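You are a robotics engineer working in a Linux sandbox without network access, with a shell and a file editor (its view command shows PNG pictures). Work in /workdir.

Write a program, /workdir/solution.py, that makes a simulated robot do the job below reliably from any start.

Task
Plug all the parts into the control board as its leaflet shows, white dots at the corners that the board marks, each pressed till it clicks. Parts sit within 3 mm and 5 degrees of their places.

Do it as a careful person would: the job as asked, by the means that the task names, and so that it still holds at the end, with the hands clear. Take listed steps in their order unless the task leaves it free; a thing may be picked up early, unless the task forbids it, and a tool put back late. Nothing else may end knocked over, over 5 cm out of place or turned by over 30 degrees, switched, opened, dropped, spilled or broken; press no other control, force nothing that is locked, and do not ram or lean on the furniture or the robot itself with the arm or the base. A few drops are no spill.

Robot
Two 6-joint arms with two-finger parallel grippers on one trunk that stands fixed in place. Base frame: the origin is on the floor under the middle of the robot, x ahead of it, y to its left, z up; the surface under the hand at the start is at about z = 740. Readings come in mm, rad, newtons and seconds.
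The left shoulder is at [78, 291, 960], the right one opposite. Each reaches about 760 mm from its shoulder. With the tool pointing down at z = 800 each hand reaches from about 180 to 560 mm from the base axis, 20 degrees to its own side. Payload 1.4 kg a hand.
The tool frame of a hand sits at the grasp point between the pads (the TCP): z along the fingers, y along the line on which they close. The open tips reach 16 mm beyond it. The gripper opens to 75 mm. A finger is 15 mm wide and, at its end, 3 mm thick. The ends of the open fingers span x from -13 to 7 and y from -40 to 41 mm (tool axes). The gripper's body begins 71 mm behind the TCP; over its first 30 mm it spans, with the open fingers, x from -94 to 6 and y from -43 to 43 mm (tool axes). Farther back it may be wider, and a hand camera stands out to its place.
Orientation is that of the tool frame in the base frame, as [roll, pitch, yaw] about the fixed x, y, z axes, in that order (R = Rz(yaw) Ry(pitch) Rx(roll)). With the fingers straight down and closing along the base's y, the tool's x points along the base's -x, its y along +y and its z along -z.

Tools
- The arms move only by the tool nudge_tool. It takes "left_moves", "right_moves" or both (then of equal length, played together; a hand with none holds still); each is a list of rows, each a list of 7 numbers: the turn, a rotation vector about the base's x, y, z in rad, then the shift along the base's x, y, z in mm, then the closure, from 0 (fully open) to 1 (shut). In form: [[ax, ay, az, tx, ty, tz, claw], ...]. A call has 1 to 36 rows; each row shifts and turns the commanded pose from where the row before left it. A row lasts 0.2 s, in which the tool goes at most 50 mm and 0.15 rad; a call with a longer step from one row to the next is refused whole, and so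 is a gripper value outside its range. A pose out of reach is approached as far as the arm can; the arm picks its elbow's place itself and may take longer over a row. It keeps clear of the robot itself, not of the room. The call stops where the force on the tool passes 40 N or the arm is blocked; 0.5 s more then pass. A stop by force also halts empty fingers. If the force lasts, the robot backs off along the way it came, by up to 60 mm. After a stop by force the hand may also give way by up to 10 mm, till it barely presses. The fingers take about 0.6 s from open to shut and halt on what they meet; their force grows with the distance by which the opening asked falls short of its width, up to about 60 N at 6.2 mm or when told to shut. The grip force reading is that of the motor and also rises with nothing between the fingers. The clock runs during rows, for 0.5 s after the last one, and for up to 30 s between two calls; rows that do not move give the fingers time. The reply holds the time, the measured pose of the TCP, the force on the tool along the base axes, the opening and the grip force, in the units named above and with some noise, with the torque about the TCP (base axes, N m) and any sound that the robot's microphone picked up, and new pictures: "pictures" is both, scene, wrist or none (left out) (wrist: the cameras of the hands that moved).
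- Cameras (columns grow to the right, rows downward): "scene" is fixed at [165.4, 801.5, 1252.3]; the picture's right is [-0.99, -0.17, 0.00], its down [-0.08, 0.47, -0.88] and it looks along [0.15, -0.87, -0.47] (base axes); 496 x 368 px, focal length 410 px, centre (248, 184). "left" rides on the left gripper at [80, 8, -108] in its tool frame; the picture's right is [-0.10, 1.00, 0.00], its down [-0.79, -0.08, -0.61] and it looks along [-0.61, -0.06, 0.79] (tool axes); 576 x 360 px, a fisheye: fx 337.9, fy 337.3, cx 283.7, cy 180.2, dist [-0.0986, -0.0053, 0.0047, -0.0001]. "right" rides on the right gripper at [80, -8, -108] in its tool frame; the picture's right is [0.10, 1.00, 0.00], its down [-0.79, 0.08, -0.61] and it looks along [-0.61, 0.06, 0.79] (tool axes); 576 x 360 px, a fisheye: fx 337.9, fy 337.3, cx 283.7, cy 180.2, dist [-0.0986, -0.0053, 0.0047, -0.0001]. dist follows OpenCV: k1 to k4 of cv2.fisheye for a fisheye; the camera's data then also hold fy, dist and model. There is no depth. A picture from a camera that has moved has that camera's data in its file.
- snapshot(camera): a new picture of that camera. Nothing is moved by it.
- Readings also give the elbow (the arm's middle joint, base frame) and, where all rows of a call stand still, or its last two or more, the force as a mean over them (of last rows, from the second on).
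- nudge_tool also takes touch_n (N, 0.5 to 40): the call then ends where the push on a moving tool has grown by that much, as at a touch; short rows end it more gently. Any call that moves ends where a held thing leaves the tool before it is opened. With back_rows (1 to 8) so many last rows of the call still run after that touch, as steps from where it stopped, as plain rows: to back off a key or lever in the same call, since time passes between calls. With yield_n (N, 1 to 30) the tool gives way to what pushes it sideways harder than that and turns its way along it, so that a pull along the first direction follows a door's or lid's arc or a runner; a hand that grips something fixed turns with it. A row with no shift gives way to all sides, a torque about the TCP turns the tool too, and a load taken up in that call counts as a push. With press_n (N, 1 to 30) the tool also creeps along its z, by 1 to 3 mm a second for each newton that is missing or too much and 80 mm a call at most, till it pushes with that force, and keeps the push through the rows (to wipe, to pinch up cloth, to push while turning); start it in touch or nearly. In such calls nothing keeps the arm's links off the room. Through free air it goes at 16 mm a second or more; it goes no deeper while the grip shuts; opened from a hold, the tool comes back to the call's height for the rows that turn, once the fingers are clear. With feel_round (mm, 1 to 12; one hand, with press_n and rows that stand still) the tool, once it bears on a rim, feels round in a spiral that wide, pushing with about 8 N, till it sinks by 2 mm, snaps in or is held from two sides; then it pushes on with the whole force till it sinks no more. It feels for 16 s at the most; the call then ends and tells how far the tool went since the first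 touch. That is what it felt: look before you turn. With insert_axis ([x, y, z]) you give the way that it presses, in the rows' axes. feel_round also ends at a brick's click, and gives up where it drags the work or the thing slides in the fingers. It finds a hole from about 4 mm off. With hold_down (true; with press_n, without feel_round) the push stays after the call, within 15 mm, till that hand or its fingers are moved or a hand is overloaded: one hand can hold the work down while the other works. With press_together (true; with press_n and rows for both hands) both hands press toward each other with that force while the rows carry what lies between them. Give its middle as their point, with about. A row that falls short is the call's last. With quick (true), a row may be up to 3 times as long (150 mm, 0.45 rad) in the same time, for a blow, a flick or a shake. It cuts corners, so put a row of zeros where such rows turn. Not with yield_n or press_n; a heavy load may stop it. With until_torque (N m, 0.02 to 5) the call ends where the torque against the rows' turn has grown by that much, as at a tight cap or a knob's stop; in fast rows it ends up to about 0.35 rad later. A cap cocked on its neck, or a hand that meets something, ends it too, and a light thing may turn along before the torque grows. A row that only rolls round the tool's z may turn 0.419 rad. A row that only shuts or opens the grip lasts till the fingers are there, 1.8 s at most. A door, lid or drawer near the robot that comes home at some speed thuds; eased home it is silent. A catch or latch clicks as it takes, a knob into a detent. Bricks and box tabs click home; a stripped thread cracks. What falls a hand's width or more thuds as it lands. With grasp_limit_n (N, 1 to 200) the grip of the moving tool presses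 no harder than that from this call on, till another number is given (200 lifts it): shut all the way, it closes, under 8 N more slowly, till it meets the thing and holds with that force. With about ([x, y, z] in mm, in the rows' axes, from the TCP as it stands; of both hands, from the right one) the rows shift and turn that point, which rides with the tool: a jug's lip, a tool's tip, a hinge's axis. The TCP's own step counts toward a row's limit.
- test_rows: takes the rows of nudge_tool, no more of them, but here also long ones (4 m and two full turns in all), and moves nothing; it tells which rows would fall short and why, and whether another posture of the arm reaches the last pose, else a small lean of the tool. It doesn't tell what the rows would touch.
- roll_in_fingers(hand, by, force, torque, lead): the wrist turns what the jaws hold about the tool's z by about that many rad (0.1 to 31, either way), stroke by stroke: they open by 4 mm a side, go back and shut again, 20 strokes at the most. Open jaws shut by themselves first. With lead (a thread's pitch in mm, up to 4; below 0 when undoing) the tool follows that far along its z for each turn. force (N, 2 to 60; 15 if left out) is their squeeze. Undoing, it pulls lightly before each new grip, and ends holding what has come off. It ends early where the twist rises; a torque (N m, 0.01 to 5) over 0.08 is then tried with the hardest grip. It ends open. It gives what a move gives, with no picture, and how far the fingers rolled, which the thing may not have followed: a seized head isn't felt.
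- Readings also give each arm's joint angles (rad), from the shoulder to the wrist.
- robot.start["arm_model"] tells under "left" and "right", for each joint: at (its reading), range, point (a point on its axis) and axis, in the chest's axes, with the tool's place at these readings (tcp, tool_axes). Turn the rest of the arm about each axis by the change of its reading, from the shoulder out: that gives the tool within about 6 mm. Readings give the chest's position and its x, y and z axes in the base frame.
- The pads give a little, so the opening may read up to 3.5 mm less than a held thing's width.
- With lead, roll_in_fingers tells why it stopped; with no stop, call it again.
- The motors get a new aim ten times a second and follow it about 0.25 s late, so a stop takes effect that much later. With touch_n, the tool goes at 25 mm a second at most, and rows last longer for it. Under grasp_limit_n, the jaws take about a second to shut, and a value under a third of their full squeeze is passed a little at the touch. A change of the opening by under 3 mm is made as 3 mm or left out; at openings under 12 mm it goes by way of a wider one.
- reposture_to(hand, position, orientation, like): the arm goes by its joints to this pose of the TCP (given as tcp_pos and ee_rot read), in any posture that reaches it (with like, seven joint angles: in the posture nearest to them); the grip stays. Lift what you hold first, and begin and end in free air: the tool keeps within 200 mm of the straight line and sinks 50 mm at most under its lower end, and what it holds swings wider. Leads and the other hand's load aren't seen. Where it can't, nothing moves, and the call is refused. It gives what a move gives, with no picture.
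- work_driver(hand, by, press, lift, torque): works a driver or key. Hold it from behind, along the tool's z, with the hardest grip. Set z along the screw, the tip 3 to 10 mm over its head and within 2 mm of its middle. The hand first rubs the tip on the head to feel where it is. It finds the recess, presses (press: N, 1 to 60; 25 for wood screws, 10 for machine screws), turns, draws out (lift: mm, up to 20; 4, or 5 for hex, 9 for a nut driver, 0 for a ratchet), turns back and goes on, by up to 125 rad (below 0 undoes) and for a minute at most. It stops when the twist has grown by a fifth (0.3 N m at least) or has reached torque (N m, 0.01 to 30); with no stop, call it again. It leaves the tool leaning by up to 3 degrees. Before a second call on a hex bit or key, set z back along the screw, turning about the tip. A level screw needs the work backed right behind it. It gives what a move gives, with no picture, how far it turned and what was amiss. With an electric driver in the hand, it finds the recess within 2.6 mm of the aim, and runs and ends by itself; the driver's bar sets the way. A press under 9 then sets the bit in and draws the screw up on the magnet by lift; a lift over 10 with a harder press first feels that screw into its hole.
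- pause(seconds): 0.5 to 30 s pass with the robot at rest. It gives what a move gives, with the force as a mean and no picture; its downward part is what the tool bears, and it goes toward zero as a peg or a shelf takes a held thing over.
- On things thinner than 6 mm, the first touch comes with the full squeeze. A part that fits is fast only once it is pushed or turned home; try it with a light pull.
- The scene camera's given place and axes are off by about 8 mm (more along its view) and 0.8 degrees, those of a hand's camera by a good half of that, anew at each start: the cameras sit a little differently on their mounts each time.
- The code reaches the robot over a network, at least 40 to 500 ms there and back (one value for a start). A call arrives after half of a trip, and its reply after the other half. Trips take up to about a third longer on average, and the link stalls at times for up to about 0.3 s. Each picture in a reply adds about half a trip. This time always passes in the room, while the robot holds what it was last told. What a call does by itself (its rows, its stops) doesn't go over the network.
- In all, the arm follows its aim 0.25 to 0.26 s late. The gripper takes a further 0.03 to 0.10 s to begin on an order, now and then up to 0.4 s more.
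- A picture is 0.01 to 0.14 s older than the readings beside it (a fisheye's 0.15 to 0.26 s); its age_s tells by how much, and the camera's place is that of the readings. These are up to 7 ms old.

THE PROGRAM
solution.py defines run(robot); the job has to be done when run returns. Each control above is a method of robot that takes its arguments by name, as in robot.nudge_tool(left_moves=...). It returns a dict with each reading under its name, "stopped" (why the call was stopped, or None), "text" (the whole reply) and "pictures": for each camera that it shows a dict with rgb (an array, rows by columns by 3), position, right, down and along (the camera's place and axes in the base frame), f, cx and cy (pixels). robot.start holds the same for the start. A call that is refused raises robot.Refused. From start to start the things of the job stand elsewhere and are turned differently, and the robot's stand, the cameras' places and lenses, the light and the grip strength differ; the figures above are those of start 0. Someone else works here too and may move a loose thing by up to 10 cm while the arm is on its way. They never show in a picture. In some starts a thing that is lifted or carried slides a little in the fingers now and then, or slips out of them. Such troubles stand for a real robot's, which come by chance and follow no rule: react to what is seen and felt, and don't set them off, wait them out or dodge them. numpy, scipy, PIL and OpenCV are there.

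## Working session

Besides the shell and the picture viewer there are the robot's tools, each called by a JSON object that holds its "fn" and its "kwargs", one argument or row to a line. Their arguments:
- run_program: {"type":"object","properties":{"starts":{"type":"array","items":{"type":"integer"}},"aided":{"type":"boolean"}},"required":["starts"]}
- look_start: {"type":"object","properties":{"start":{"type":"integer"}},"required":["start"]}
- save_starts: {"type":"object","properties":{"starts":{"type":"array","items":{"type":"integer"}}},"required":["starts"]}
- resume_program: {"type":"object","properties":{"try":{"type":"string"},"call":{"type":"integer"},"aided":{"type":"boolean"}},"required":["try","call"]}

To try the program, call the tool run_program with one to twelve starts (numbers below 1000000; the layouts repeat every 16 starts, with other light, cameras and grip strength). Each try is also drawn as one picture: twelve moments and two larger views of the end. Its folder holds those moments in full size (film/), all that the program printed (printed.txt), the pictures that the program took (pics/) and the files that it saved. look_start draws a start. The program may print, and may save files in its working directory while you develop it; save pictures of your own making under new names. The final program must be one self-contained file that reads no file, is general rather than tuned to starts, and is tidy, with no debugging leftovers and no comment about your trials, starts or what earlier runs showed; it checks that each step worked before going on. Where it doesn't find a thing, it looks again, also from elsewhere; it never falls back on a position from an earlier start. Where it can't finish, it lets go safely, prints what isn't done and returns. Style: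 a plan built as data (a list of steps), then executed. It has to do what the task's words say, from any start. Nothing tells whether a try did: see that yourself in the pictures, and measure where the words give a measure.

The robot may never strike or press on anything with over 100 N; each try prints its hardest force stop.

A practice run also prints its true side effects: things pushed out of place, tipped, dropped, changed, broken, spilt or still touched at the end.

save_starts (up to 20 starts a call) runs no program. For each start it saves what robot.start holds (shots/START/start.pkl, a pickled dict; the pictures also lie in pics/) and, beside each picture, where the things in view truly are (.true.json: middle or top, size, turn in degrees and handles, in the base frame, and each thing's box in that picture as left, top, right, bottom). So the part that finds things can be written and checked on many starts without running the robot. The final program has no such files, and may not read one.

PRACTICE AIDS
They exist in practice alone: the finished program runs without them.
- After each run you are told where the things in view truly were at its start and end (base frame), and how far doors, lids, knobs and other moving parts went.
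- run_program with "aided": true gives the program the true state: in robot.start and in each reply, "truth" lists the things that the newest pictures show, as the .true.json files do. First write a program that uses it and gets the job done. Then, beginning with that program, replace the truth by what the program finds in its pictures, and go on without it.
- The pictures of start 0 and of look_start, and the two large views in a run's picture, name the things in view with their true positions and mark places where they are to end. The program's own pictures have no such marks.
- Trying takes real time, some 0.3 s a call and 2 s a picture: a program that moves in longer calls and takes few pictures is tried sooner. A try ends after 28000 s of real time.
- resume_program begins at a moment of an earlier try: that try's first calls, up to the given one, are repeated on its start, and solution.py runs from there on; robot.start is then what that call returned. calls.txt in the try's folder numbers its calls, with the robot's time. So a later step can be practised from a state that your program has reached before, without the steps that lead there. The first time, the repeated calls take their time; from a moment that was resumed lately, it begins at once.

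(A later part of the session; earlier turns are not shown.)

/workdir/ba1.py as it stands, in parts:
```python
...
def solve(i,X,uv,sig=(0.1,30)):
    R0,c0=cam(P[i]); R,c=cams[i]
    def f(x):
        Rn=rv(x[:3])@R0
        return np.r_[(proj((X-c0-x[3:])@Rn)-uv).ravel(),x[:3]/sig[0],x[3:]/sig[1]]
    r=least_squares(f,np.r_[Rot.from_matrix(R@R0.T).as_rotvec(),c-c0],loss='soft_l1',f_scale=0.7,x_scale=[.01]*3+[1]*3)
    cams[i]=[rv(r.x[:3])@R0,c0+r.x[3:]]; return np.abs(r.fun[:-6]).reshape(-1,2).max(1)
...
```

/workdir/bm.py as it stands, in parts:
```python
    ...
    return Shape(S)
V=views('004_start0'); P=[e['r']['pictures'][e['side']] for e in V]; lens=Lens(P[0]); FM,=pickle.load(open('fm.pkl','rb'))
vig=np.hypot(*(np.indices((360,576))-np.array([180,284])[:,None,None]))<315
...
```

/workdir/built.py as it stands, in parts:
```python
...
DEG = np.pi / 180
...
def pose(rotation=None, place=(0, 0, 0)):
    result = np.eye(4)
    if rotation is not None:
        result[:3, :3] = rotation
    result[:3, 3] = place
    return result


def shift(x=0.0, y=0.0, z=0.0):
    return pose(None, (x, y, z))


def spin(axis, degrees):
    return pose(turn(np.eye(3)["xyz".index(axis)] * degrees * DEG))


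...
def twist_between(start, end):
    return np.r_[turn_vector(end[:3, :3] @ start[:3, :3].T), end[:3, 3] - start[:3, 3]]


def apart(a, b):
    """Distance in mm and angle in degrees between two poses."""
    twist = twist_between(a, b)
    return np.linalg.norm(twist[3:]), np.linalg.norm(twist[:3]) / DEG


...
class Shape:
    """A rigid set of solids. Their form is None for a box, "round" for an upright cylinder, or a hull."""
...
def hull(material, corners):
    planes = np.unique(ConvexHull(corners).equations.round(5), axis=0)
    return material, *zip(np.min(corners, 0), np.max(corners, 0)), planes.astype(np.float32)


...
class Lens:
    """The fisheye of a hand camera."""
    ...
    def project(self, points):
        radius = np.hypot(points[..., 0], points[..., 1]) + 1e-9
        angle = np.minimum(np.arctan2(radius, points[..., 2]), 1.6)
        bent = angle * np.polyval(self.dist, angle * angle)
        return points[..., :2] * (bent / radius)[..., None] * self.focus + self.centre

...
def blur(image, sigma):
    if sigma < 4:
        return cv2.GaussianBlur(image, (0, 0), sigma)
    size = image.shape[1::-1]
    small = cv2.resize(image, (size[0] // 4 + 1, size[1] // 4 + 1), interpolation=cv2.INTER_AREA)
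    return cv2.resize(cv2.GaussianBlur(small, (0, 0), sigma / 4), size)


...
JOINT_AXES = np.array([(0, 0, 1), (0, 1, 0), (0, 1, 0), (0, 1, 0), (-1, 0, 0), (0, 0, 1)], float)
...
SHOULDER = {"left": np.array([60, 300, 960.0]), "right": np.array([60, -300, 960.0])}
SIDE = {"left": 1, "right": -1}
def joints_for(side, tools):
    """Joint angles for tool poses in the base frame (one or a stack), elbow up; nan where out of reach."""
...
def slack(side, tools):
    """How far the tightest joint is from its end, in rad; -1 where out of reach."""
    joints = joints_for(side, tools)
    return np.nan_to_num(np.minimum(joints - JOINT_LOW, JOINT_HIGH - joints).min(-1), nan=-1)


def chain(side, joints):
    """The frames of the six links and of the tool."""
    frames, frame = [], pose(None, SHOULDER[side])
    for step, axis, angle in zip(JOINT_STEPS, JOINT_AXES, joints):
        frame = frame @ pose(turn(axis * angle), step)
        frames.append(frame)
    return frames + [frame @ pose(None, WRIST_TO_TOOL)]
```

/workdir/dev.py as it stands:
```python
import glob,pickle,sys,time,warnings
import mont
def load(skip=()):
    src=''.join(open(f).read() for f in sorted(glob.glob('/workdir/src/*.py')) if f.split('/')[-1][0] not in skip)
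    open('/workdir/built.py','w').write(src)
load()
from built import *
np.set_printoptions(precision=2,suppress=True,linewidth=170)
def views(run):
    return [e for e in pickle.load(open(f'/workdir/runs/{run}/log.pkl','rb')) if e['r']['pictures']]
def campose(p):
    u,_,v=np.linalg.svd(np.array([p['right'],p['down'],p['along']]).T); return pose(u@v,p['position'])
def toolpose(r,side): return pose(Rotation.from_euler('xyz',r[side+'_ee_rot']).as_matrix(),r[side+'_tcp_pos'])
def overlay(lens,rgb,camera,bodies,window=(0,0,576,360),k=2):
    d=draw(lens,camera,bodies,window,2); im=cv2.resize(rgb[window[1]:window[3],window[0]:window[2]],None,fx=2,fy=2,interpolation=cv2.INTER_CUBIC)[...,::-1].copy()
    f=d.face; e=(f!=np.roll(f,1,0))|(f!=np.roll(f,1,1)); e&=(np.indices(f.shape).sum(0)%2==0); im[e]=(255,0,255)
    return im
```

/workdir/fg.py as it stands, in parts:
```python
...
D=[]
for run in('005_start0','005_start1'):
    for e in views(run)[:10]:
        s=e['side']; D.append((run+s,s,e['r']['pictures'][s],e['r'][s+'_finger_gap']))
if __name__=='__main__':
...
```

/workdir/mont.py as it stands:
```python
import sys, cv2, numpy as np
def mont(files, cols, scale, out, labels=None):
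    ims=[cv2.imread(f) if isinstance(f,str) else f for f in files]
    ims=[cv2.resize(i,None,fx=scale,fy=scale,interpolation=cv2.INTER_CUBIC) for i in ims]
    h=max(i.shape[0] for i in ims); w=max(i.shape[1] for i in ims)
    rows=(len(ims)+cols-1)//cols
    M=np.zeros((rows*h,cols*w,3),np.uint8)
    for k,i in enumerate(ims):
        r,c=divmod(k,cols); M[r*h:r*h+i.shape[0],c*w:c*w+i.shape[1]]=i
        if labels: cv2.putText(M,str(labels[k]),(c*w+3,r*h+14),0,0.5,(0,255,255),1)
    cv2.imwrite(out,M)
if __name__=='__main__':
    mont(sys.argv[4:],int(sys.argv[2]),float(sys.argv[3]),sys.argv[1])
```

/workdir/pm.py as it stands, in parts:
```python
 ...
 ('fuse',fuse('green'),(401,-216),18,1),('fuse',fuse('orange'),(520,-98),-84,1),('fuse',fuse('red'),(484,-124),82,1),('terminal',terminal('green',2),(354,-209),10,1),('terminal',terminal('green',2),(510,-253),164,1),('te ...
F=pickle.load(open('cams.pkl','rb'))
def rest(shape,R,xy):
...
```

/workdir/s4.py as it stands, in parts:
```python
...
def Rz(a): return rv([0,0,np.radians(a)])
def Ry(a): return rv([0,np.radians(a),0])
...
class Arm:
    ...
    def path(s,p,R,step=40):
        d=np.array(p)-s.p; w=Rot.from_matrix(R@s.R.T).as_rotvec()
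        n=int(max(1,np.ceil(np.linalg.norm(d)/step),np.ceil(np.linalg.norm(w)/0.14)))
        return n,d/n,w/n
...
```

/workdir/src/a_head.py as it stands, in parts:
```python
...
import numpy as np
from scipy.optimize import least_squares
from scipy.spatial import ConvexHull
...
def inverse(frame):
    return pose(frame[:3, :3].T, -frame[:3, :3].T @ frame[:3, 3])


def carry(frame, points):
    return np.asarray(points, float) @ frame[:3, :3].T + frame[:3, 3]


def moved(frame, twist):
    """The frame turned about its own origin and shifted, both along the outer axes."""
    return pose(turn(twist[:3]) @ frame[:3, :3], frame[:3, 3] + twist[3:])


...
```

View /workdir/v/a.png

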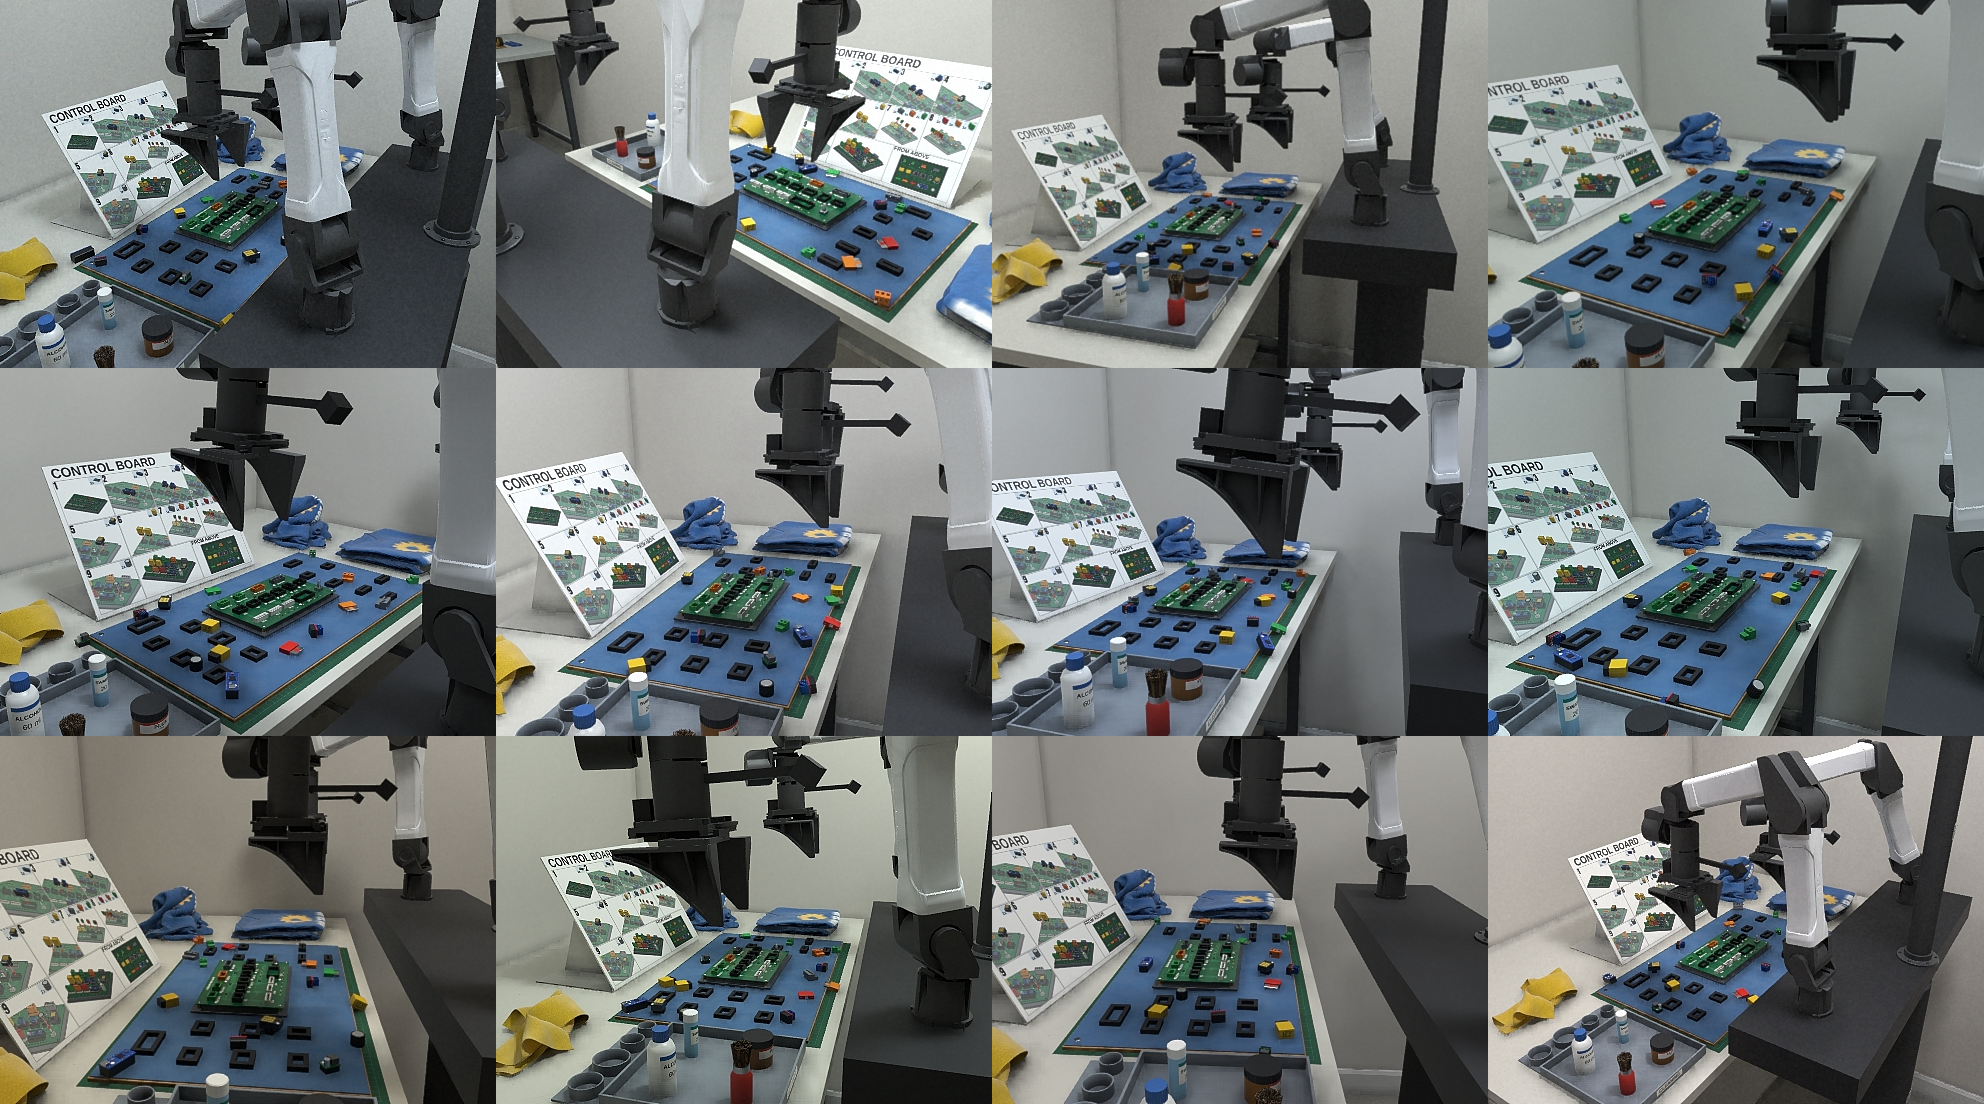

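```bash
cd /workdir; cat > solution.py <<'E'
import sys; sys.path.insert(0,'/workdir')
from built import *
import pickle
FR=np.array([.25,1.0,.75,.6,.6,.55])*DEG
class H:
    def __init__(s,robot,side,log):
        s.r=robot; s.side=side; s.log=log; s.read(robot.start); s.strain=np.zeros(6)
    def read(s,r):
        s.T=pose(Rotation.from_euler('xyz',r[s.side+'_ee_rot']).as_matrix(),r[s.side+'_tcp_pos']); s.q=joints_for(s.side,s.T)
    def run(s,path,f=1.,still=2,tag=''):
        c=[s.q+s.strain]; q=s.q; st=s.strain
        for p in path:
            st=np.where(np.abs(p-q)>.03*DEG,np.sign(p-q)*FR*f,st); c.append(p+st); q=p
        s.raw(c,still,tag)
    def raw(s,c,still,tag):
        rows=[]
        for a,b in zip(c,c[1:]):
            d,an=apart(chain(s.side,a)[-1],chain(s.side,b)[-1]); n=int(max(d/40,an/7.5))+1
            T=[chain(s.side,a+(b-a)*k/n)[-1] for k in range(n+1)]
            rows+=[[*twist_between(u,v).tolist(),0.5] for u,v in zip(T,T[1:])]
        r=s.r.nudge_tool(**{s.side+'_moves':rows+[[0]*6+[.5]]*still}); q0=s.q; s.read(r)
        s.log.append(dict(tag=tag,c=np.array(c),q0=q0,q=s.q,st=s.strain))
        s.strain=np.clip(c[-1]-s.q,-FR,FR); mv=np.abs(s.q-q0)>.25*DEG
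        last=np.sign(c[-1]-c[-2]); s.strain=np.where(mv&(last==np.sign(s.q-q0))&(np.abs(c[-1]-c[-2])>.1*DEG),last*FR,s.strain)
def run(robot):
    log=[]; rng=np.random.default_rng(0); h=H(robot,'left',log); out={k:[] for k in 'ABC'}
    for i in range(24):
        while True:
            T=shift(rng.uniform(300,520),rng.uniform(0,200),850)@spin('z',rng.uniform(-70,40))@spin('y',-rng.uniform(0,40))@spin('y',180)
            if slack('left',T)>.15 and slack('left',shift(z=60)@T)>.15: break
        J=lambda z:joints_for('left',shift(z=z)@T); k='ABC'[i%3]; e=[]
        def err(z): t=twist_between(shift(z=z)@T,h.T); e.append([np.linalg.norm(t[3:5]),t[5],np.linalg.norm(t[:3])/DEG])
        if k=='A':
            h.run([J(60),J(30),J(20)],tag=k); err(20)
            for j in range(2): h.run([J(20)],tag=k); err(20)
            h.run([J(z) for z in (15,10,5,0)],tag=k); err(0)
            for j in range(2): h.run([J(0)],tag=k); err(0)
        if k=='B':
            d=np.sign(J(0)-J(20)); m=lambda z,a:J(0)-d*np.maximum(np.abs(J(0)-J(z)),a*DEG)
            h.run([J(60),m(35,2.),m(25,1.2),m(20,.7)],tag=k); err(20)
            h.run([m(12,.5),m(7,.3),m(4,.2)],tag=k); err(4)
            for j in range(3): h.run([np.where((J(0)-h.q)*d>0,J(0),h.q)],tag=k); err(0)
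            h.run([J(0)],tag=k); err(0)
        if k=='C':
            h.run([J(60),J(30),J(20)],tag=k); err(20)
            for z in (20,20,0,0,0):
                q=J(z); c=[h.q+h.strain]+[q+FR*a for a in (0,1.6,-1.4,1.2,-1,.8,-.6,0)]
                h.raw(c,2,k); h.strain=np.zeros(6); err(z)
        out[k].append(e)
    np.set_printoptions(precision=2,suppress=True,linewidth=170)
    for k,v in out.items(): print(k,np.sqrt((np.array(v)**2).mean(0)).T.round(2).tolist())
    pickle.dump((log,out),open('log.pkl','wb'))
E
python3 dev.py
```

```text
(no output)
```

{"fn": "run_program", "kwargs": {
  "starts": [1]
}}

```text
start 1: the program ran to its end; ended at 271 s after 144 calls; force stops 0; side effects: none; picture: runs/006_start1/film.png
truly, at the start (base frame, mm): processor module middle [325.0, 148.0, 758.0], turned -148.0 degrees; regulator module middle [412.0, 246.0, 757.0], turned 29.0 degrees; receiver module middle [649.0, 344.0, 750.0], turned 173.0 degrees; motor driver middle [513.0, 365.0, 756.0], turned 13.0 degrees; motor driver middle [344.0, 63.0, 756.0], turned -57.0 degrees; plug-in relay middle [402.0, 305.0, 756.0], turned -70.0 degrees; plug-in relay middle [590.0, 103.0, 756.0], turned 101.0 degrees; green blade fuse middle [304.0, -174.0, 752.0], turned -46.0 degrees; orange blade fuse middle [294.0, 77.0, 752.0], turned -26.0 degrees; red blade fuse middle [356.0, -42.0, 752.0], turned 51.0 degrees; two-way terminal block middle [609.0, -214.0, 755.0], turned -38.0 degrees; two-way terminal block middle [344.0, -127.0, 755.0], turned 78.0 degrees; three-way terminal block middle [551.0, -196.0, 755.0], turned -52.0 degrees; four-way terminal block middle [571.0, 24.0, 755.0], turned -69.0 degrees; speed knob middle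 [538.0, 303.0, 756.0], turned -39.0 degrees; control board middle [465.0, 80.0, 768.0], turned -90.0 degrees
truly, at the end (base frame, mm): processor module middle [325.0, 148.0, 758.0], turned -148.0 degrees; regulator module middle [412.0, 246.0, 757.0], turned 29.0 degrees; receiver module middle [649.0, 344.0, 750.0], turned 173.0 degrees; motor driver middle [513.0, 365.0, 756.0], turned 13.0 degrees; motor driver middle [344.0, 63.0, 756.0], turned -57.0 degrees; plug-in relay middle [402.0, 305.0, 756.0], turned -70.0 degrees; plug-in relay middle [590.0, 103.0, 756.0], turned 101.0 degrees; green blade fuse middle [304.0, -174.0, 752.0], turned -46.0 degrees; orange blade fuse middle [294.0, 77.0, 752.0], turned -26.0 degrees; red blade fuse middle [356.0, -42.0, 752.0], turned 51.0 degrees; two-way terminal block middle [609.0, -214.0, 755.0], turned -38.0 degrees; two-way terminal block middle [344.0, -127.0, 755.0], turned 78.0 degrees; three-way terminal block middle [551.0, -196.0, 755.0], turned -52.0 degrees; four-way terminal block middle [571.0, 24.0, 755.0], turned -69.0 degrees; speed knob middle [538.0, 303.0, 756.0], turned -39.0 degrees; control board middle [465.0, 80.0, 768.0], turned -90.0 degrees
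A [[2.48, 2.56, 1.37, 1.59, 1.21, 1.45], [9.32, 8.32, 8.53, 15.41, 15.29, 15.27], [0.63, 0.45, 0.54, 0.53, 0.32, 0.37]]
B [[49.5, 49.48, 49.48, 49.48, 49.48, 49.49], [12.81, 20.72, 22.68, 22.65, 22.64, 22.56], [13.42, 13.42, 13.42, 13.42, 13.42, 13.42]]
C [[2.93, 2.84, 2.63, 3.2, 2.75, 2.62], [4.99, 4.96, 4.7, 11.98, 11.68, 11.62], [0.76, 0.74, 0.74, 0.89, 0.78, 0.75]]
```

```bash
cd /workdir; cat > t.py <<'E'
from dev import *
log,out=pickle.load(open('runs/006_start1/log.pkl','rb'))
for k in out: print(k); print(np.array(out[k])[:,:,1].round(1)); print(np.array(out[k])[:,:,0].round(1))
for e in log[:18]: print(e['tag'],'want',(e['c'][-1]-e['q0']-e['st'])/DEG,'got',(e['q']-e['q0'])/DEG, chain('left',e['q'])[-1][:3,3])
E
python3 t.py; tail -3 runs/006_start1/calls.txt
```

```text
A
[[ -0.9  -1.   -0.2   2.   -0.6   0.6]
 [ 23.4  23.4  23.3  43.3  43.2  43.1]
 [  5.4   0.2   0.3   0.9  -0.5   0.6]
 [ -2.3  -1.8   0.3  -1.6   1.    0. ]
 [ -1.    1.3   1.   -3.1  -0.8  -1. ]
 [-10.2  -0.5  -2.8   0.4   0.    0. ]
 [  1.4  -0.6   4.2  -2.6   0.4   1.2]
 [ -2.4  -0.5  -3.5   0.7   0.9   1.9]]
[[1.6 0.6 0.5 0.5 0.8 0.3]
 [3.8 2.6 2.6 2.7 2.7 2.7]
 [1.5 0.6 0.4 1.  0.5 2.2]
 [1.6 0.4 0.3 1.1 0.6 0.9]
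 [1.  1.5 1.3 2.8 0.4 0.7]
 [4.9 6.4 0.9 1.5 0.5 0.5]
 [1.  0.2 1.5 0.7 1.2 0.5]
 [1.1 1.  1.8 0.7 1.2 1.7]]
B
[[ 2.5 -0.9  0.9 -1.2 -2.3 -1.3]
 [22.7 38.6 42.6 42.5 42.5 42.4]
 [-2.4 -0.7 -0.5 -2.7 -2.8  1. ]
 [ 0.4 -0.4 -0.4 -0.6 -0.8 -0.6]
 [ 0.   0.7 -1.2 -1.1 -1.3  1.5]
 [ 0.5 -0.2  0.6 -0.9 -1.  -0.9]
 [ 0.2 -2.3 -1.3 -1.7 -1.8  1.5]
 [28.  44.  47.9 47.8 47.7 47.6]]
[[  2.3   0.7   0.1   0.    0.4   0.9]
 [139.9 139.9 139.9 139.9 139.9 139.9]
 [  2.    1.6   0.7   0.4   0.4   0.5]
 [  0.4   0.1   1.4   1.5   1.1   0.8]
 [  1.9   0.8   1.3   0.9   1.1   2.5]
 [  1.1   0.5   0.5   0.7   0.9   0.7]
 [  1.4   1.3   0.7   0.8   0.9   2. ]
 [  3.3   3.    3.    2.9   2.9   2.8]]
C
[[-1.6 -1.1  0.2  2.2 -0.9 -0.4]
 [-5.1 -3.9  1.1 -3.4 -2.6 -2.1]
 [-2.3 -1.6  1.7  0.3  2.2 -0.5]
 [-1.8 -1.6 -1.6  6.1 -0.1 -0.8]
 [12.5 13.  13.  32.9 32.8 32.7]
 [-1.3 -1.1  0.7 -3.5  0.3 -1.1]
 [-0.6 -0.3  0.4  0.3  0.   1.6]
 [-1.9 -2.2  0.2  0.6  1.8 -1.4]]
[[2.3 1.7 1.2 1.4 0.6 1.2]
 [2.9 1.8 1.5 3.4 1.3 0.9]
 [0.7 1.2 1.8 3.5 1.3 0.8]
 [1.7 1.4 0.6 0.6 0.9 1.3]
 [3.9 6.4 6.8 6.7 6.7 6.6]
 [2.6 1.8 0.7 3.  2.  0.3]
 [0.9 0.7 1.2 0.8 0.5 2. ]
 [5.4 3.2 0.2 1.  2.6 1.8]]
A want [  6.76  20.49  14.64 -62.43   7.89  11.82] got [  6.36  19.65  13.71 -61.3    7.4   11.2 ] [477.4 182.1 869.1]
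A want [ 0.15 -2.16  0.18 -0.53 -1.2   0.06] got [ 0.1  -0.07  0.28 -0.67 -0.24  0.24] [478.6 182.  869. ]
A want [ 0.05 -0.09 -1.6   1.34  1.2  -1.1 ] got [-0.01  0.   -0.17  0.1   0.25 -0.3 ] [479.3 182.2 869.8]
A want [ 0.06  3.77  3.77 -5.29 -1.31  1.22] got [ 0.04  1.28  2.75 -4.55 -0.21  0.2 ] [479.1 182.1 852. ]
A want [ 0.02  0.49 -1.9   1.65  1.2  -1.1 ] got [-0.01  0.61 -0.39  0.18  0.22 -0.15] [479.7 182.4 849.4]
A want [ 0.03 -2.13 -0.01  0.27 -1.2   1.1 ] got [ 0.09 -0.03 -0.37  0.7  -0.28  0.24] [479.2 182.6 850.6]
B want [  3.22  10.69 -19.25  38.73  -6.42 -22.58] got [  3.09   8.71 -21.1   40.28  -6.09 -21.6 ] [421.9 187.  872.5]
B want [ 0.07  1.05  2.77 -3.48 -0.33 -0.05] got [ 0.07  1.19  2.78 -3.4  -0.38  0.01] [418.9 187.1 853.1]
B want [ 0.    0.15  0.46 -0.85  0.    0.  ] got [ 0.01  0.21  0.16 -0.5   0.02  0.01] [419.7 187.  850.9]
B want [ 0.    0.    0.3  -0.35  0.    0.  ] got [ 0.03  0.09  0.35 -0.48 -0.06 -0.08] [419.6 187.  848.8]
B want [ 0.  0.  0. -0.  0.  0.] got [-0.06  0.06  0.16 -0.16  0.1  -0.06] [419.2 187.  847.7]
B want [ 0.02 -2.   -1.55  1.33 -0.02  1.03] got [ 0.05 -0.1  -0.05  0.25 -0.06  0.05] [418.7 187.3 848.7]
C want [-10.59   7.68 -13.66  -8.34  -3.86  46.16] got [ -9.74   5.72 -14.9   -7.1   -4.29  45.96] [489.1 110.4 868.4]
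C want [-0.13 -1.04 -0.75  0.56  0.6  -0.35] got [-0.08 -0.14  0.15 -0.26  0.08  0.29] [489.6 110.  868.9]
C want [-0.31  0.1  -0.41  0.22  0.39 -0.1 ] got [-0.41  0.08 -0.42  0.22  0.29 -0.07] [489.5 107.2 870.2]
C want [ 0.11  1.07  2.85 -3.89  0.11 -0.02] got [ 0.01  0.84  2.71 -3.38  0.02  0.07] [488.6 107.8 852.2]
C want [ 0.1   0.23  0.13 -0.51  0.09 -0.1 ] got [ 0.    0.41  0.02 -0.46  0.12 -0.  ] [489.7 107.7 849.1]
C want [ 0.1  -0.18  0.11 -0.05 -0.03 -0.09] got [ 0.06 -0.05  0.01 -0.24 -0.03  0.04] [490.9 107.7 849.6]
142 264.8 s nudge_tool
143 267.7 s nudge_tool
144 270.5 s nudge_tool
```

```bash
cd /workdir; cat > t.py <<'E'
from dev import *
log,out=pickle.load(open('runs/006_start1/log.pkl','rb'))
for i in range(0,144,6):
    e=log[i+5]; T=chain('left',e['q'])[-1]; print(i//6,e['tag'],'q',e['q']/DEG,'short',(e['c'][-1]-e['q'])/DEG,T[:3,3],T[:3,2])
E
python3 t.py
```

```text
0 A q [-16.93  25.77 105.17  20.74   6.48 -11.87] short [ 0.19 -1.1  -0.39  0.18 -0.44  0.39] [479.2 182.6 850.6] [ 0.48 -0.03 -0.87]
1 B q [-13.74  35.94  87.48  56.73   0.01 -33.54] short [ 0.22 -1.12 -0.91  0.64 -0.55  0.57] [418.7 187.3 848.7] [-0.  0. -1.]
2 C q [-23.89  42.79  75.05  45.5   -3.79  12.76] short [ 0.03 -0.12  0.1   0.2  -0.01 -0.14] [490.9 107.7 849.6] [ 0.23 -0.18 -0.96]
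3 A q [-52.65  15.7  106.68  43.21  21.62 -53.83] short [  0.46   4.77   6.43 -10.73  -0.94   1.03] [304.2  26.6 893.1] [ 0.43  0.04 -0.9 ]
4 B q [-52.56  15.77 106.76  43.03  21.59 -53.75] short [ 12.85  20.87 -17.33   3.42  17.48 -23.54] [304.7  26.8 892.4] [ 0.43  0.04 -0.9 ]
5 C q [-23.66  34.78  88.67  43.01   7.54 -28.47] short [ 0.01 -0.43  0.21  0.13  0.01  0.  ] [451.6 129.6 847.9] [ 0.27  0.03 -0.96]
6 A q [-29.55  14.24 118.18  35.95   3.73 -17.11] short [ 0.2   0.45  0.13  0.05  0.55 -0.44] [331.8 143.5 850.6] [ 0.21 -0.04 -0.98]
7 B q [-19.26  24.24 104.01  42.95  11.2  -51.1 ] short [ 0.31 -1.06 -0.41  0.18 -0.58  0.58] [406.9 177.4 851. ] [ 0.21  0.13 -0.97]
8 C q [-32.52  38.06  82.77  47.18   6.28 -27.35] short [-0.03 -0.2   0.21 -0.01 -0.    0.09] [426.5  64.1 849.5] [ 0.23 -0.02 -0.97]
9 A q [-18.27  12.35 122.5   22.5  -10.7   24.8 ] short [ 0.25  1.02 -0.79  0.73  0.36  0.32] [386.8 178.7 850. ] [ 0.3  -0.29 -0.91]
10 B q [-25.15  11.97 121.28  39.72   6.41 -41.59] short [ 0.16  0.71 -0.55  0.56 -0.64 -0.39] [319.3 166.7 849.4] [ 0.16  0.05 -0.99]
11 C q [-24.42  33.09  91.64  53.37  -0.66  20.07] short [-0.16  0.   -0.21  0.15 -0.06 -0.02] [399.  160.6 849.2] [ 0.03 -0.02 -1.  ]
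12 A q [-36.92  27.07 101.83  29.45  -8.89  21.49] short [-0.33 -0.98  0.44 -0.21  0.63 -0.72] [389.3  40.3 849. ] [ 0.2  -0.34 -0.92]
13 B q [-23.99   5.06 136.15   3.11 -14.34  19.51] short [-0.2   0.98 -0.55  0.92  0.48  0.54] [368.  133.4 851.5] [ 0.42 -0.46 -0.79]
14 C q [-47.43  20.36 107.47  22.79  26.15 -40.33] short [-0.02  3.17  3.03 -4.25 -0.14  0.12] [385.1  16.6 882.7] [ 0.62 -0.03 -0.78]
15 A q [-18.07  18.28 113.4   31.16   0.97  -2.84] short [-0.15  1.04 -0.83  0.81 -0.7   0.53] [397.3 190.6 850. ] [ 0.29 -0.08 -0.96]
16 B q [-16.27  26.28 101.71  40.07  14.25 -49.08] short [ 0.28  1.05 -1.05  0.87 -0.73  0.38] [435.9 199.4 849.1] [ 0.26  0.18 -0.95]
17 C q [-27.99  28.17 102.74  18.73   8.42 -13.89] short [ 0.02 -0.2   0.05  0.1  -0.06 -0.03] [467.   99.4 848.9] [ 0.51 -0.11 -0.85]
18 A q [-31.33  10.52 128.57  10.31  22.67 -33.51] short [ 0.17 -0.79  0.74  0.61 -0.52 -0.42] [391.7 146.9 851.2] [ 0.6   0.09 -0.79]
19 B q [-43.12   8.23 129.26  30.83  37.2  -71.08] short [ 0.04  0.87 -0.2   0.01 -0.66 -0.33] [325.4 143.8 851.5] [ 0.53  0.33 -0.78]
20 C q [-41.77   3.15 134.64  33.69  37.58 -76.96] short [-0.07  0.22  0.14  0.18 -0.   -0.09] [304.9 171.7 851.6] [ 0.49  0.38 -0.78]
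21 A q [-30.21   1.26 135.91  23.56  27.47 -53.59] short [-0.08 -0.75  0.91 -0.69 -0.67 -0.23] [333.6 193.1 851.9] [ 0.49  0.25 -0.84]
22 B q [-44.13  24.25  96.65  39.16  31.93 -56.5 ] short [ 0.44  4.94  6.41 -9.61  0.77 -0.59] [405.8  43.7 897.6] [ 0.58  0.18 -0.8 ]
23 C q [-35.16   5.94 135.77   2.04   8.34 -11.23] short [-0.19  0.01 -0.33  0.16  0.11 -0.03] [357.8 109.4 848.6] [ 0.56 -0.22 -0.8 ]
```

```bash
cd /workdir; python3 -c "
import pickle
for s in range(16):
    r=pickle.load(open(f'shots/{s}/start.pkl','rb')); print(s,r['left_tcp_pos'],r['right_tcp_pos'],r['chest position'])
"
```

```text
0 [292.8, 156.6, 987.1] [280.2, -429.8, 961.8] [0.1, 0.1, 960.0]
1 [279.7, 183.4, 1027.2] [316.5, -100.5, 966.9] [-0.0, 0.1, 959.9]
2 [301.7, 141.7, 966.2] [261.2, -69.1, 966.7] [0.2, 0.1, 960.1]
3 [303.1, 386.4, 965.5] [310.4, -242.4, 966.4] [-0.0, 0.0, 960.1]
4 [317.9, 322.0, 965.6] [270.4, -1.2, 967.9] [-0.0, 0.0, 960.0]
5 [274.2, 447.6, 964.1] [346.9, -188.9, 966.3] [0.1, -0.1, 960.2]
6 [247.5, 112.3, 1024.1] [307.0, -124.4, 966.6] [0.0, 0.2, 959.9]
7 [324.7, 289.5, 1012.1] [293.6, -413.3, 962.3] [0.1, 0.1, 960.1]
8 [333.1, 263.1, 966.1] [320.1, -89.3, 966.6] [0.1, 0.0, 960.3]
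9 [267.3, 56.6, 967.0] [318.4, -232.6, 1026.2] [0.0, 0.1, 959.9]
10 [288.4, 427.1, 998.2] [311.4, -241.7, 994.7] [0.1, 0.1, 960.1]
11 [308.0, 127.0, 1001.5] [270.0, -454.2, 1017.1] [0.0, -0.0, 960.1]
12 [301.0, 144.2, 966.5] [272.0, -445.8, 964.5] [-0.1, -0.2, 960.0]
13 [284.0, 428.9, 1009.6] [284.6, -173.1, 1013.9] [-0.1, 0.2, 960.2]
14 [320.4, 85.8, 967.3] [316.3, -234.4, 1002.3] [0.1, 0.1, 960.1]
15 [327.0, 281.8, 966.3] [270.0, -7.7, 967.5] [-0.1, 0.2, 960.0]
```

```bash
cd /workdir
cat > src/g_hand.py <<'E'


# ---------------------------------------------------------------- the hand's shape

FINGER_FRONT, FINGER_TIP = 6.4, 15.7
FINGER_SECTIONS = np.array([  # z, x of the sloping edge, y of the pad, y of the back
    (FINGER_TIP, -5.3, 0.3, 2.7), (-13.4, -28, 0.8, 7.5), (-38, -53, 2, 17.7), (-54, -90, 2.7, 24.3),
    (-66, -94, 3, 25)])
FINGER_OUTLINE = np.array([(6.4, 22.2, -48.7), (6.6, 7.5, -13.4), (6.4, 2.75, 14.7), (5.2, 0.65, 15.7),
                           (-5.3, 0.25, 14.6), (-19.3, 0.1, -3), (-35.9, 1.3, -21.4), (-45.7, 1.95, -31.8)])
WIDEST = 75.0


def finger_shape(sign):
    rings = [[(x, sign * y, z) for x in (FINGER_FRONT, edge) for y in (pad, back)]
             for z, edge, pad, back in FINGER_SECTIONS]
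    return Shape([hull("black", a + b) for a, b in zip(rings, rings[1:])]
                 + [("black", (-94, 9), sorted((-45 * sign, 27 * sign)), (-100, -56))])


FINGERS = {sign: finger_shape(sign) for sign in (1, -1)}


def finger_bodies(tool, gap):
    return [(shape, tool @ shift(y=sign * gap / 2)) for sign, shape in FINGERS.items()]


def nominal_mount(side):
    return shift(80, 8 * SIDE[side], -108) @ spin("z", 5.7 * SIDE[side]) @ spin("y", -37.6) @ spin("z", 90)


def outline_distance(rgb):
    """Signed distance from the outline of dark things, on a grid of quarter pixels."""
    grey = cv2.resize(blur(rgb.astype(np.float32).mean(2), 0.7), None, fx=4, fy=4, interpolation=cv2.INTER_CUBIC)
    low, high = cv2.erode(grey, np.ones((41, 41))), cv2.dilate(grey, np.ones((41, 41)))
    dark = np.where(high - low > 45, grey < (high + low) / 2, grey < 85).astype(np.uint8)
    return blur(cv2.distanceTransform(1 - dark, cv2.DIST_L2, 5) - cv2.distanceTransform(dark, cv2.DIST_L2, 5), 1.5) / 4


def fit_mount(side, lens, views):
    """The camera's pose on the hand, from (picture, gap) views of the fingers before a light wall.

    Also gives the misfit in pixels.
    """
    outline = np.concatenate([np.linspace(a, b, count + 2)[1:-1] for a, b, count in
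                              zip(FINGER_OUTLINE, FINGER_OUTLINE[1:], (14, 8, 2, 4, 7, 7, 5))])
    fields = [(outline_distance(rgb), np.concatenate([(outline + (0, gap / 2, 0)) * (1, sign, 1) for sign in FINGERS]))
              for rgb, gap in views]

    def mount(twist):
        return moved(nominal_mount(side), twist * np.repeat([DEG, 1], 3))

    def misfit(twist):
        camera = inverse(mount(twist))
        return np.concatenate([map_coordinates(field, (lens.project(carry(camera, points)) * 4 + 1.5).T[::-1],
                                               order=1, mode="nearest") for field, points in fields]
                              + [twist * np.repeat([0.4, 0.04], 3)])

    twist = np.zeros(6)
    for tolerance in (3, 0.3):
        twist = least_squares(misfit, twist, loss="soft_l1", f_scale=tolerance).x
    return mount(twist), np.percentile(np.abs(misfit(twist)), 80)


# ---------------------------------------------------------------- where the hand truly is

LINK_MASSES = ((1, 1.4, (0, 0, 130)), (2, 1.0, (-50, 0, 120)), (3, 0.85, (0, 0, 60)), (5, 0.9, (0, 0, 70)))


def gravity_load(side, joints):
    """The torque of the arm's weight on each joint, as a share of the usual one."""
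    frames, torques = chain(side, joints), np.zeros(6)
    for link, mass, centre in LINK_MASSES:
        for j in range(link + 1):
            lever = carry(frames[link], centre) - frames[j][:3, 3]
            torques[j] += frames[j][:3, :3] @ JOINT_AXES[j] @ (-lever[1], lever[0], 0) * mass / 100
    return torques / (1, 5, 4, 1, 1, 1)


class Calibration:
    """A Kalman filter that learns from pictures how a hand's true pose follows from its readings."""

    OFFSET, SAG, PLAY, LOCAL, STAND, FLANGE = (slice(6 * k, 6 * k + 6) for k in range(6))
    LOCAL_SPREAD = np.array([0.08, 0.1, 0.1, 0.2, 0.2, 0.2]) * DEG

    def __init__(self, side, bench_place):
        self.side = side
        self.stand = pose(None, SHOULDER[side] - bench_place)
        self.state = np.zeros(36)
        self.state[self.PLAY] = -0.08 * DEG
        self.spread = np.diag(np.r_[np.array([1.5, 1.5, 1.5, 5, 2.5, 2.5]) * DEG, [0.5 * DEG] * 6, [0.1 * DEG] * 6,
                                    self.LOCAL_SPREAD, [DEG] * 3, 60, 60, 5, [0.5 * DEG] * 3, [1.5] * 3] ** 2)

    def ends(self, state):
        """The base frame in the bench frame, and the true tool frame in the nominal one."""
        return (moved(self.stand, state[self.STAND]) @ pose(None, -SHOULDER[self.side]),
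                moved(np.eye(4), state[self.FLANGE]))

    def error(self, state, load, heading):
        return state[self.OFFSET] + state[self.SAG] * load + state[self.PLAY] * heading + state[self.LOCAL]

    def tool(self, joints, heading, state=None, load=None):
        state = self.state if state is None else state
        load = gravity_load(self.side, joints) if load is None else load
        base, flange = self.ends(state)
        return base @ chain(self.side, joints + self.error(state, load, heading))[-1] @ flange

    def true_joints(self, tools):
        base, flange = self.ends(self.state)
        return joints_for(self.side, inverse(base) @ tools @ inverse(flange))

    def readings(self, tool, heading):
        joints = self.true_joints(tool)
        return joints - self.error(self.state, gravity_load(self.side, joints - self.state[self.OFFSET]), heading)

    def travel(self, angle):
        """What a picture told about one posture holds less the farther the arm has moved since."""
        kept = np.ones(36)
        kept[self.LOCAL] = np.exp(-0.03 - angle / 0.6)
        self.state *= kept
        self.spread *= np.outer(kept, kept)
        self.spread[self.LOCAL, self.LOCAL] += np.diag(self.LOCAL_SPREAD ** 2 * (1 - kept[self.LOCAL] ** 2))

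    def linearise(self, joints, heading, mount, state):
        load = gravity_load(self.side, joints)
        camera = self.tool(joints, heading, state, load) @ mount
        slopes = [twist_between(camera, self.tool(joints, heading, state + step, load) @ mount) * 1e4
                  for step in np.eye(36) * 1e-4]
        return camera, np.array(slopes).T

    def learn(self, joints, heading, mount, seen, information):
        noise = np.linalg.inv(information + 1e-6 * np.eye(6)) + np.diag(np.repeat([0.03 * DEG, 0.15], 3) ** 2)
        state = self.state
        for _ in range(2):
            camera, slopes = self.linearise(joints, heading, mount, state)
            surprise = twist_between(camera, seen) + slopes @ (state - self.state)
            excess = surprise @ np.linalg.solve(slopes @ self.spread @ slopes.T + noise, surprise) / 20
            spread = self.spread.copy()
            spread[self.LOCAL, self.LOCAL] += np.diag(self.LOCAL_SPREAD ** 2) * max(excess - 1, 0) * 4
            gain = spread @ slopes.T @ np.linalg.inv(slopes @ spread @ slopes.T + noise)
            state = self.state + gain @ surprise
        self.state, self.spread = state, spread - gain @ slopes @ spread
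        self.spread = (self.spread + self.spread.T) / 2


# ---------------------------------------------------------------- moving a hand

FRICTION = np.array([0.25, 0.9, 0.7, 0.55, 0.55, 0.5]) * DEG
LEVERS = np.array([450, 450, 350, 240, 170, 60])


class Hand:
    """One arm. Its command is kept ahead of the joints by what their friction swallows."""

    def __init__(self, robot, side):
        self.robot, self.side = robot, side
        self.lens = Lens(robot.start["pictures"][side])
        self.mount = nominal_mount(side)
        self.calibration = None
        self.strain, self.heading, self.closure = np.zeros(6), np.zeros(6), 0.0
        self.softness, self.balance = 0.9, np.ones(3)
        self.read(robot.start)

    def read(self, reply):
        self.reply = reply
        self.reading = pose(Rotation.from_euler("xyz", reply[self.side + "_ee_rot"]).as_matrix(),
                            reply[self.side + "_tcp_pos"])
        self.joints = joints_for(self.side, self.reading)
        self.gap = reply[self.side + "_finger_gap"]

    def tool(self):
        return self.calibration.tool(self.joints, self.heading)

    def call(self, rows, **options):
        before = self.joints
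        moves = [[*map(float, row), float(self.closure)] for row in rows]
        self.read(self.robot.nudge_tool(**{self.side + "_moves": moves}, **options))
        if self.calibration:
            self.calibration.travel(np.linalg.norm(self.joints - before))
        return self.joints - before

    def follow(self, path, rest=2, **options):
        """Runs through joint readings, one row to each where the rows' limits allow."""
        commands, last = [self.joints + self.strain], self.joints
        for joints in path:
            self.heading = np.where(np.abs(joints - last) > 0.02 * DEG, np.sign(joints - last), self.heading)
            self.strain = np.where(np.abs(joints - last) > 0.02 * DEG, self.heading * FRICTION, self.strain)
            commands.append(joints + self.strain)
            last = joints
        rows = []
        for start, end in zip(commands, commands[1:]):
            for count in itertools.count(1):
                tools = [chain(self.side, joints)[-1] for joints in np.linspace(start, end, count + 1)]
                steps = np.array([twist_between(a, b) for a, b in zip(tools, tools[1:])])
                if (np.linalg.norm(steps.reshape(-1, 2, 3), axis=2) < (0.145, 45)).all():
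                    break
            rows += list(steps)
        rows += [np.zeros(6)] * rest
        while len(rows) > 36:
            self.call(rows[:30])
            if self.reply["stopped"]:
                return False
            rows = rows[30:]
        self.call(rows, **options)
        self.strain = np.clip(commands[-1] - self.joints, -FRICTION, FRICTION)
        return not self.reply["stopped"]

    def open_to(self, gap, rows=4, **options):
        self.closure = float(np.clip(1 - gap / WIDEST, 0, 1))
        self.call(np.zeros((rows, 6)), **options)

    def picture(self):
        return self.reply["pictures"][self.side]["rgb"]
E
sed -i 's/^from scipy.optimize/from scipy.ndimage import map_coordinates\nfrom scipy.optimize/' src/a_head.py
cat > t.py <<'E'
from dev import *
for run in('005_start0','005_start1'):
    V=views(run)
    for o,s in((0,'left'),(5,'right')):
        t=time.time(); M,e=fit_mount(s,Lens(V[o]['r']['pictures'][s]),[(v['r']['pictures'][s]['rgb'],v['r'][s+'_finger_gap']) for v in (V[o],V[o+2])]); print(twist_between(nominal_mount(s),M)/np.repeat([DEG,1],3),e,time.time()-t)
V=views('004_start0'); F=pickle.load(open('cams.pkl','rb')); V0=views('005_start0')
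for o,s in((0,'left'),(5,'right')):
    M,e=fit_mount(s,Lens(V0[o]['r']['pictures'][s]),[(v['r']['pictures'][s]['rgb'],v['r'][s+'_finger_gap']) for v in (V0[o],V0[o+2])])
    c=Calibration(s,np.array([450,0,748])); q0=None; E=[]
    for v,f in zip(V,F):
        if v['side']!=s or f[2]<.55: continue
        q=joints_for(s,toolpose(v['r'],s)); h=np.sign(q-q0) if q0 is not None else q*0; c.travel(1); q0=q
        t=time.time(); a=apart(c.tool(q,h),f[0]@inverse(M)); c.learn(q,h,M,f[0],f[1]); E.append(a+apart(c.tool(q,h),f[0]@inverse(M)))
    print(np.array(E).T.round(1),time.time()-t); print(c.state.reshape(6,6)/DEG*np.r_[np.ones((4,6)),[[1]*3+[DEG]*3]*2])
E
python3 t.py
```

```text
[ 0.14 -0.34 -0.11  1.69  1.3  -9.22] 0.25830007791519166 0.36962199211120605
[-0.29  0.16 -0.05 -5.87  3.65  2.61] 0.20946645438671113 0.2385411262512207
[ 0.36  0.07 -0.3  -2.52 -0.16  3.08] 0.19689154326915742 0.2274031639099121
[-0.28  0.28  0.1  -3.01  1.34  0.23] 0.26509999632835396 0.2125406265258789
[[50.9  2.1  4.3  1.1  2.1  0.6  0.4  0.6  1.6  0.9  1.6  1.3  1.1  1.7  0.6  1.   0.6  1.   0.4  0.9  0.8  0.4  0.5  1.2  0.3  0.6  1.6  1.2  1.5  0.8  0.9  1.3  2.2
   2.2  2.2  0.5  2.2  0.6  1.   0.8  1.1  1.9  0.5  0.4  0.5  0.6]
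 [ 4.1  1.   0.6  0.4  0.3  0.3  0.2  0.1  0.1  0.1  0.3  0.1  0.1  0.1  0.2  0.2  0.1  0.2  0.2  0.2  0.1  0.1  0.1  0.2  0.3  0.1  1.   0.1  0.2  0.1  0.3  0.4  0.3
   0.3  0.6  0.1  1.3  0.4  0.3  0.1  0.1  0.5  0.2  0.1  0.2  0.6]
 [ 0.   0.   0.   0.1  0.1  0.   0.   0.   0.2  0.1  0.1  0.1  0.1  0.1  0.1  0.1  0.1  0.1  0.1  0.1  0.1  0.1  0.   0.1  0.1  0.2  0.2  0.2  0.3  0.1  0.1  0.   0.4
   0.2  0.2  0.1  0.1  0.1  0.1  0.1  0.1  0.3  0.1  0.2  0.1  0.2]
 [ 0.   0.   0.   0.   0.   0.   0.   0.   0.   0.   0.   0.   0.   0.   0.   0.   0.   0.   0.   0.   0.   0.   0.   0.   0.   0.   0.1  0.   0.1  0.   0.   0.   0.1
   0.   0.1  0.   0.   0.   0.1  0.   0.   0.1  0.   0.1  0.   0.1]] 0.020822763442993164
[[ -0.34   0.62   0.43  -3.82   1.42   0.81]
 [  0.     0.2   -0.15   0.3    0.55   0.  ]
 [ -0.13  -0.04  -0.05  -0.05  -0.11  -0.12]
 [ -0.12  -0.39   0.73  -0.87   0.27  -0.2 ]
 [ -0.25  -0.96  -0.24  20.38 -30.3    3.42]
 [  0.27  -0.63   0.06  -0.31   0.13   0.33]]
[[59.   5.   1.7  3.2  2.5  1.8  1.2  2.7  0.7  2.8  0.8  1.4  1.8  1.3  0.5  2.3  1.6  0.5  2.1  1.8  1.5  1.   1.2  0.8  1.5  2.6  1.8  1.5  1.8  1.5  1.1  1.7  2.1
   1.2  3.2  2.8  1.8  0.8  1.1  1.   1.3 20.7  5.5  2.6  3.5  1.7  2.2  1.   4.4  4.9]
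 [ 4.8  0.9  0.2  0.8  0.3  0.6  0.4  0.4  0.2  0.6  0.4  0.2  0.6  0.2  0.1  0.2  0.3  0.2  0.4  0.2  0.3  0.3  0.3  0.1  0.2  0.3  0.2  0.2  0.   0.3  0.4  0.2  0.2
   0.2  0.5  0.1  0.2  0.3  0.3  0.3  0.2  3.3  1.   0.4  0.7  0.5  0.5  0.5  0.2  1.4]
 [ 0.   0.   0.1  0.   0.1  0.1  0.   0.2  0.1  0.1  0.2  0.1  0.1  0.1  0.   0.1  0.3  0.   0.1  0.3  0.2  0.   0.3  0.1  0.1  0.2  0.2  0.3  0.3  0.2  0.3  0.4  0.2
   0.2  0.3  0.3  0.3  0.1  0.1  0.1  0.3  0.1  0.1  0.2  0.1  0.3  0.2  0.3  0.2  0.2]
 [ 0.   0.   0.   0.   0.   0.   0.   0.   0.   0.   0.   0.   0.   0.   0.   0.   0.1  0.   0.   0.   0.   0.   0.1  0.   0.   0.   0.   0.1  0.1  0.1  0.1  0.1  0.
   0.   0.1  0.1  0.1  0.   0.   0.   0.1  0.   0.   0.   0.   0.1  0.   0.1  0.1  0.1]] 0.021218538284301758
[[ -0.1    0.6   -1.58   5.15   0.2   -1.12]
 [  0.    -0.01   1.06   0.21   0.66   0.  ]
 [ -0.18  -0.11  -0.04  -0.08  -0.05  -0.12]
 [  0.12   1.33  -2.71   2.08  -0.96   1.09]
 [ -0.21  -0.46  -0.23  54.78 -29.7   -5.42]
 [ -0.06  -0.63  -0.08  -0.43   0.01  -0.41]]
```

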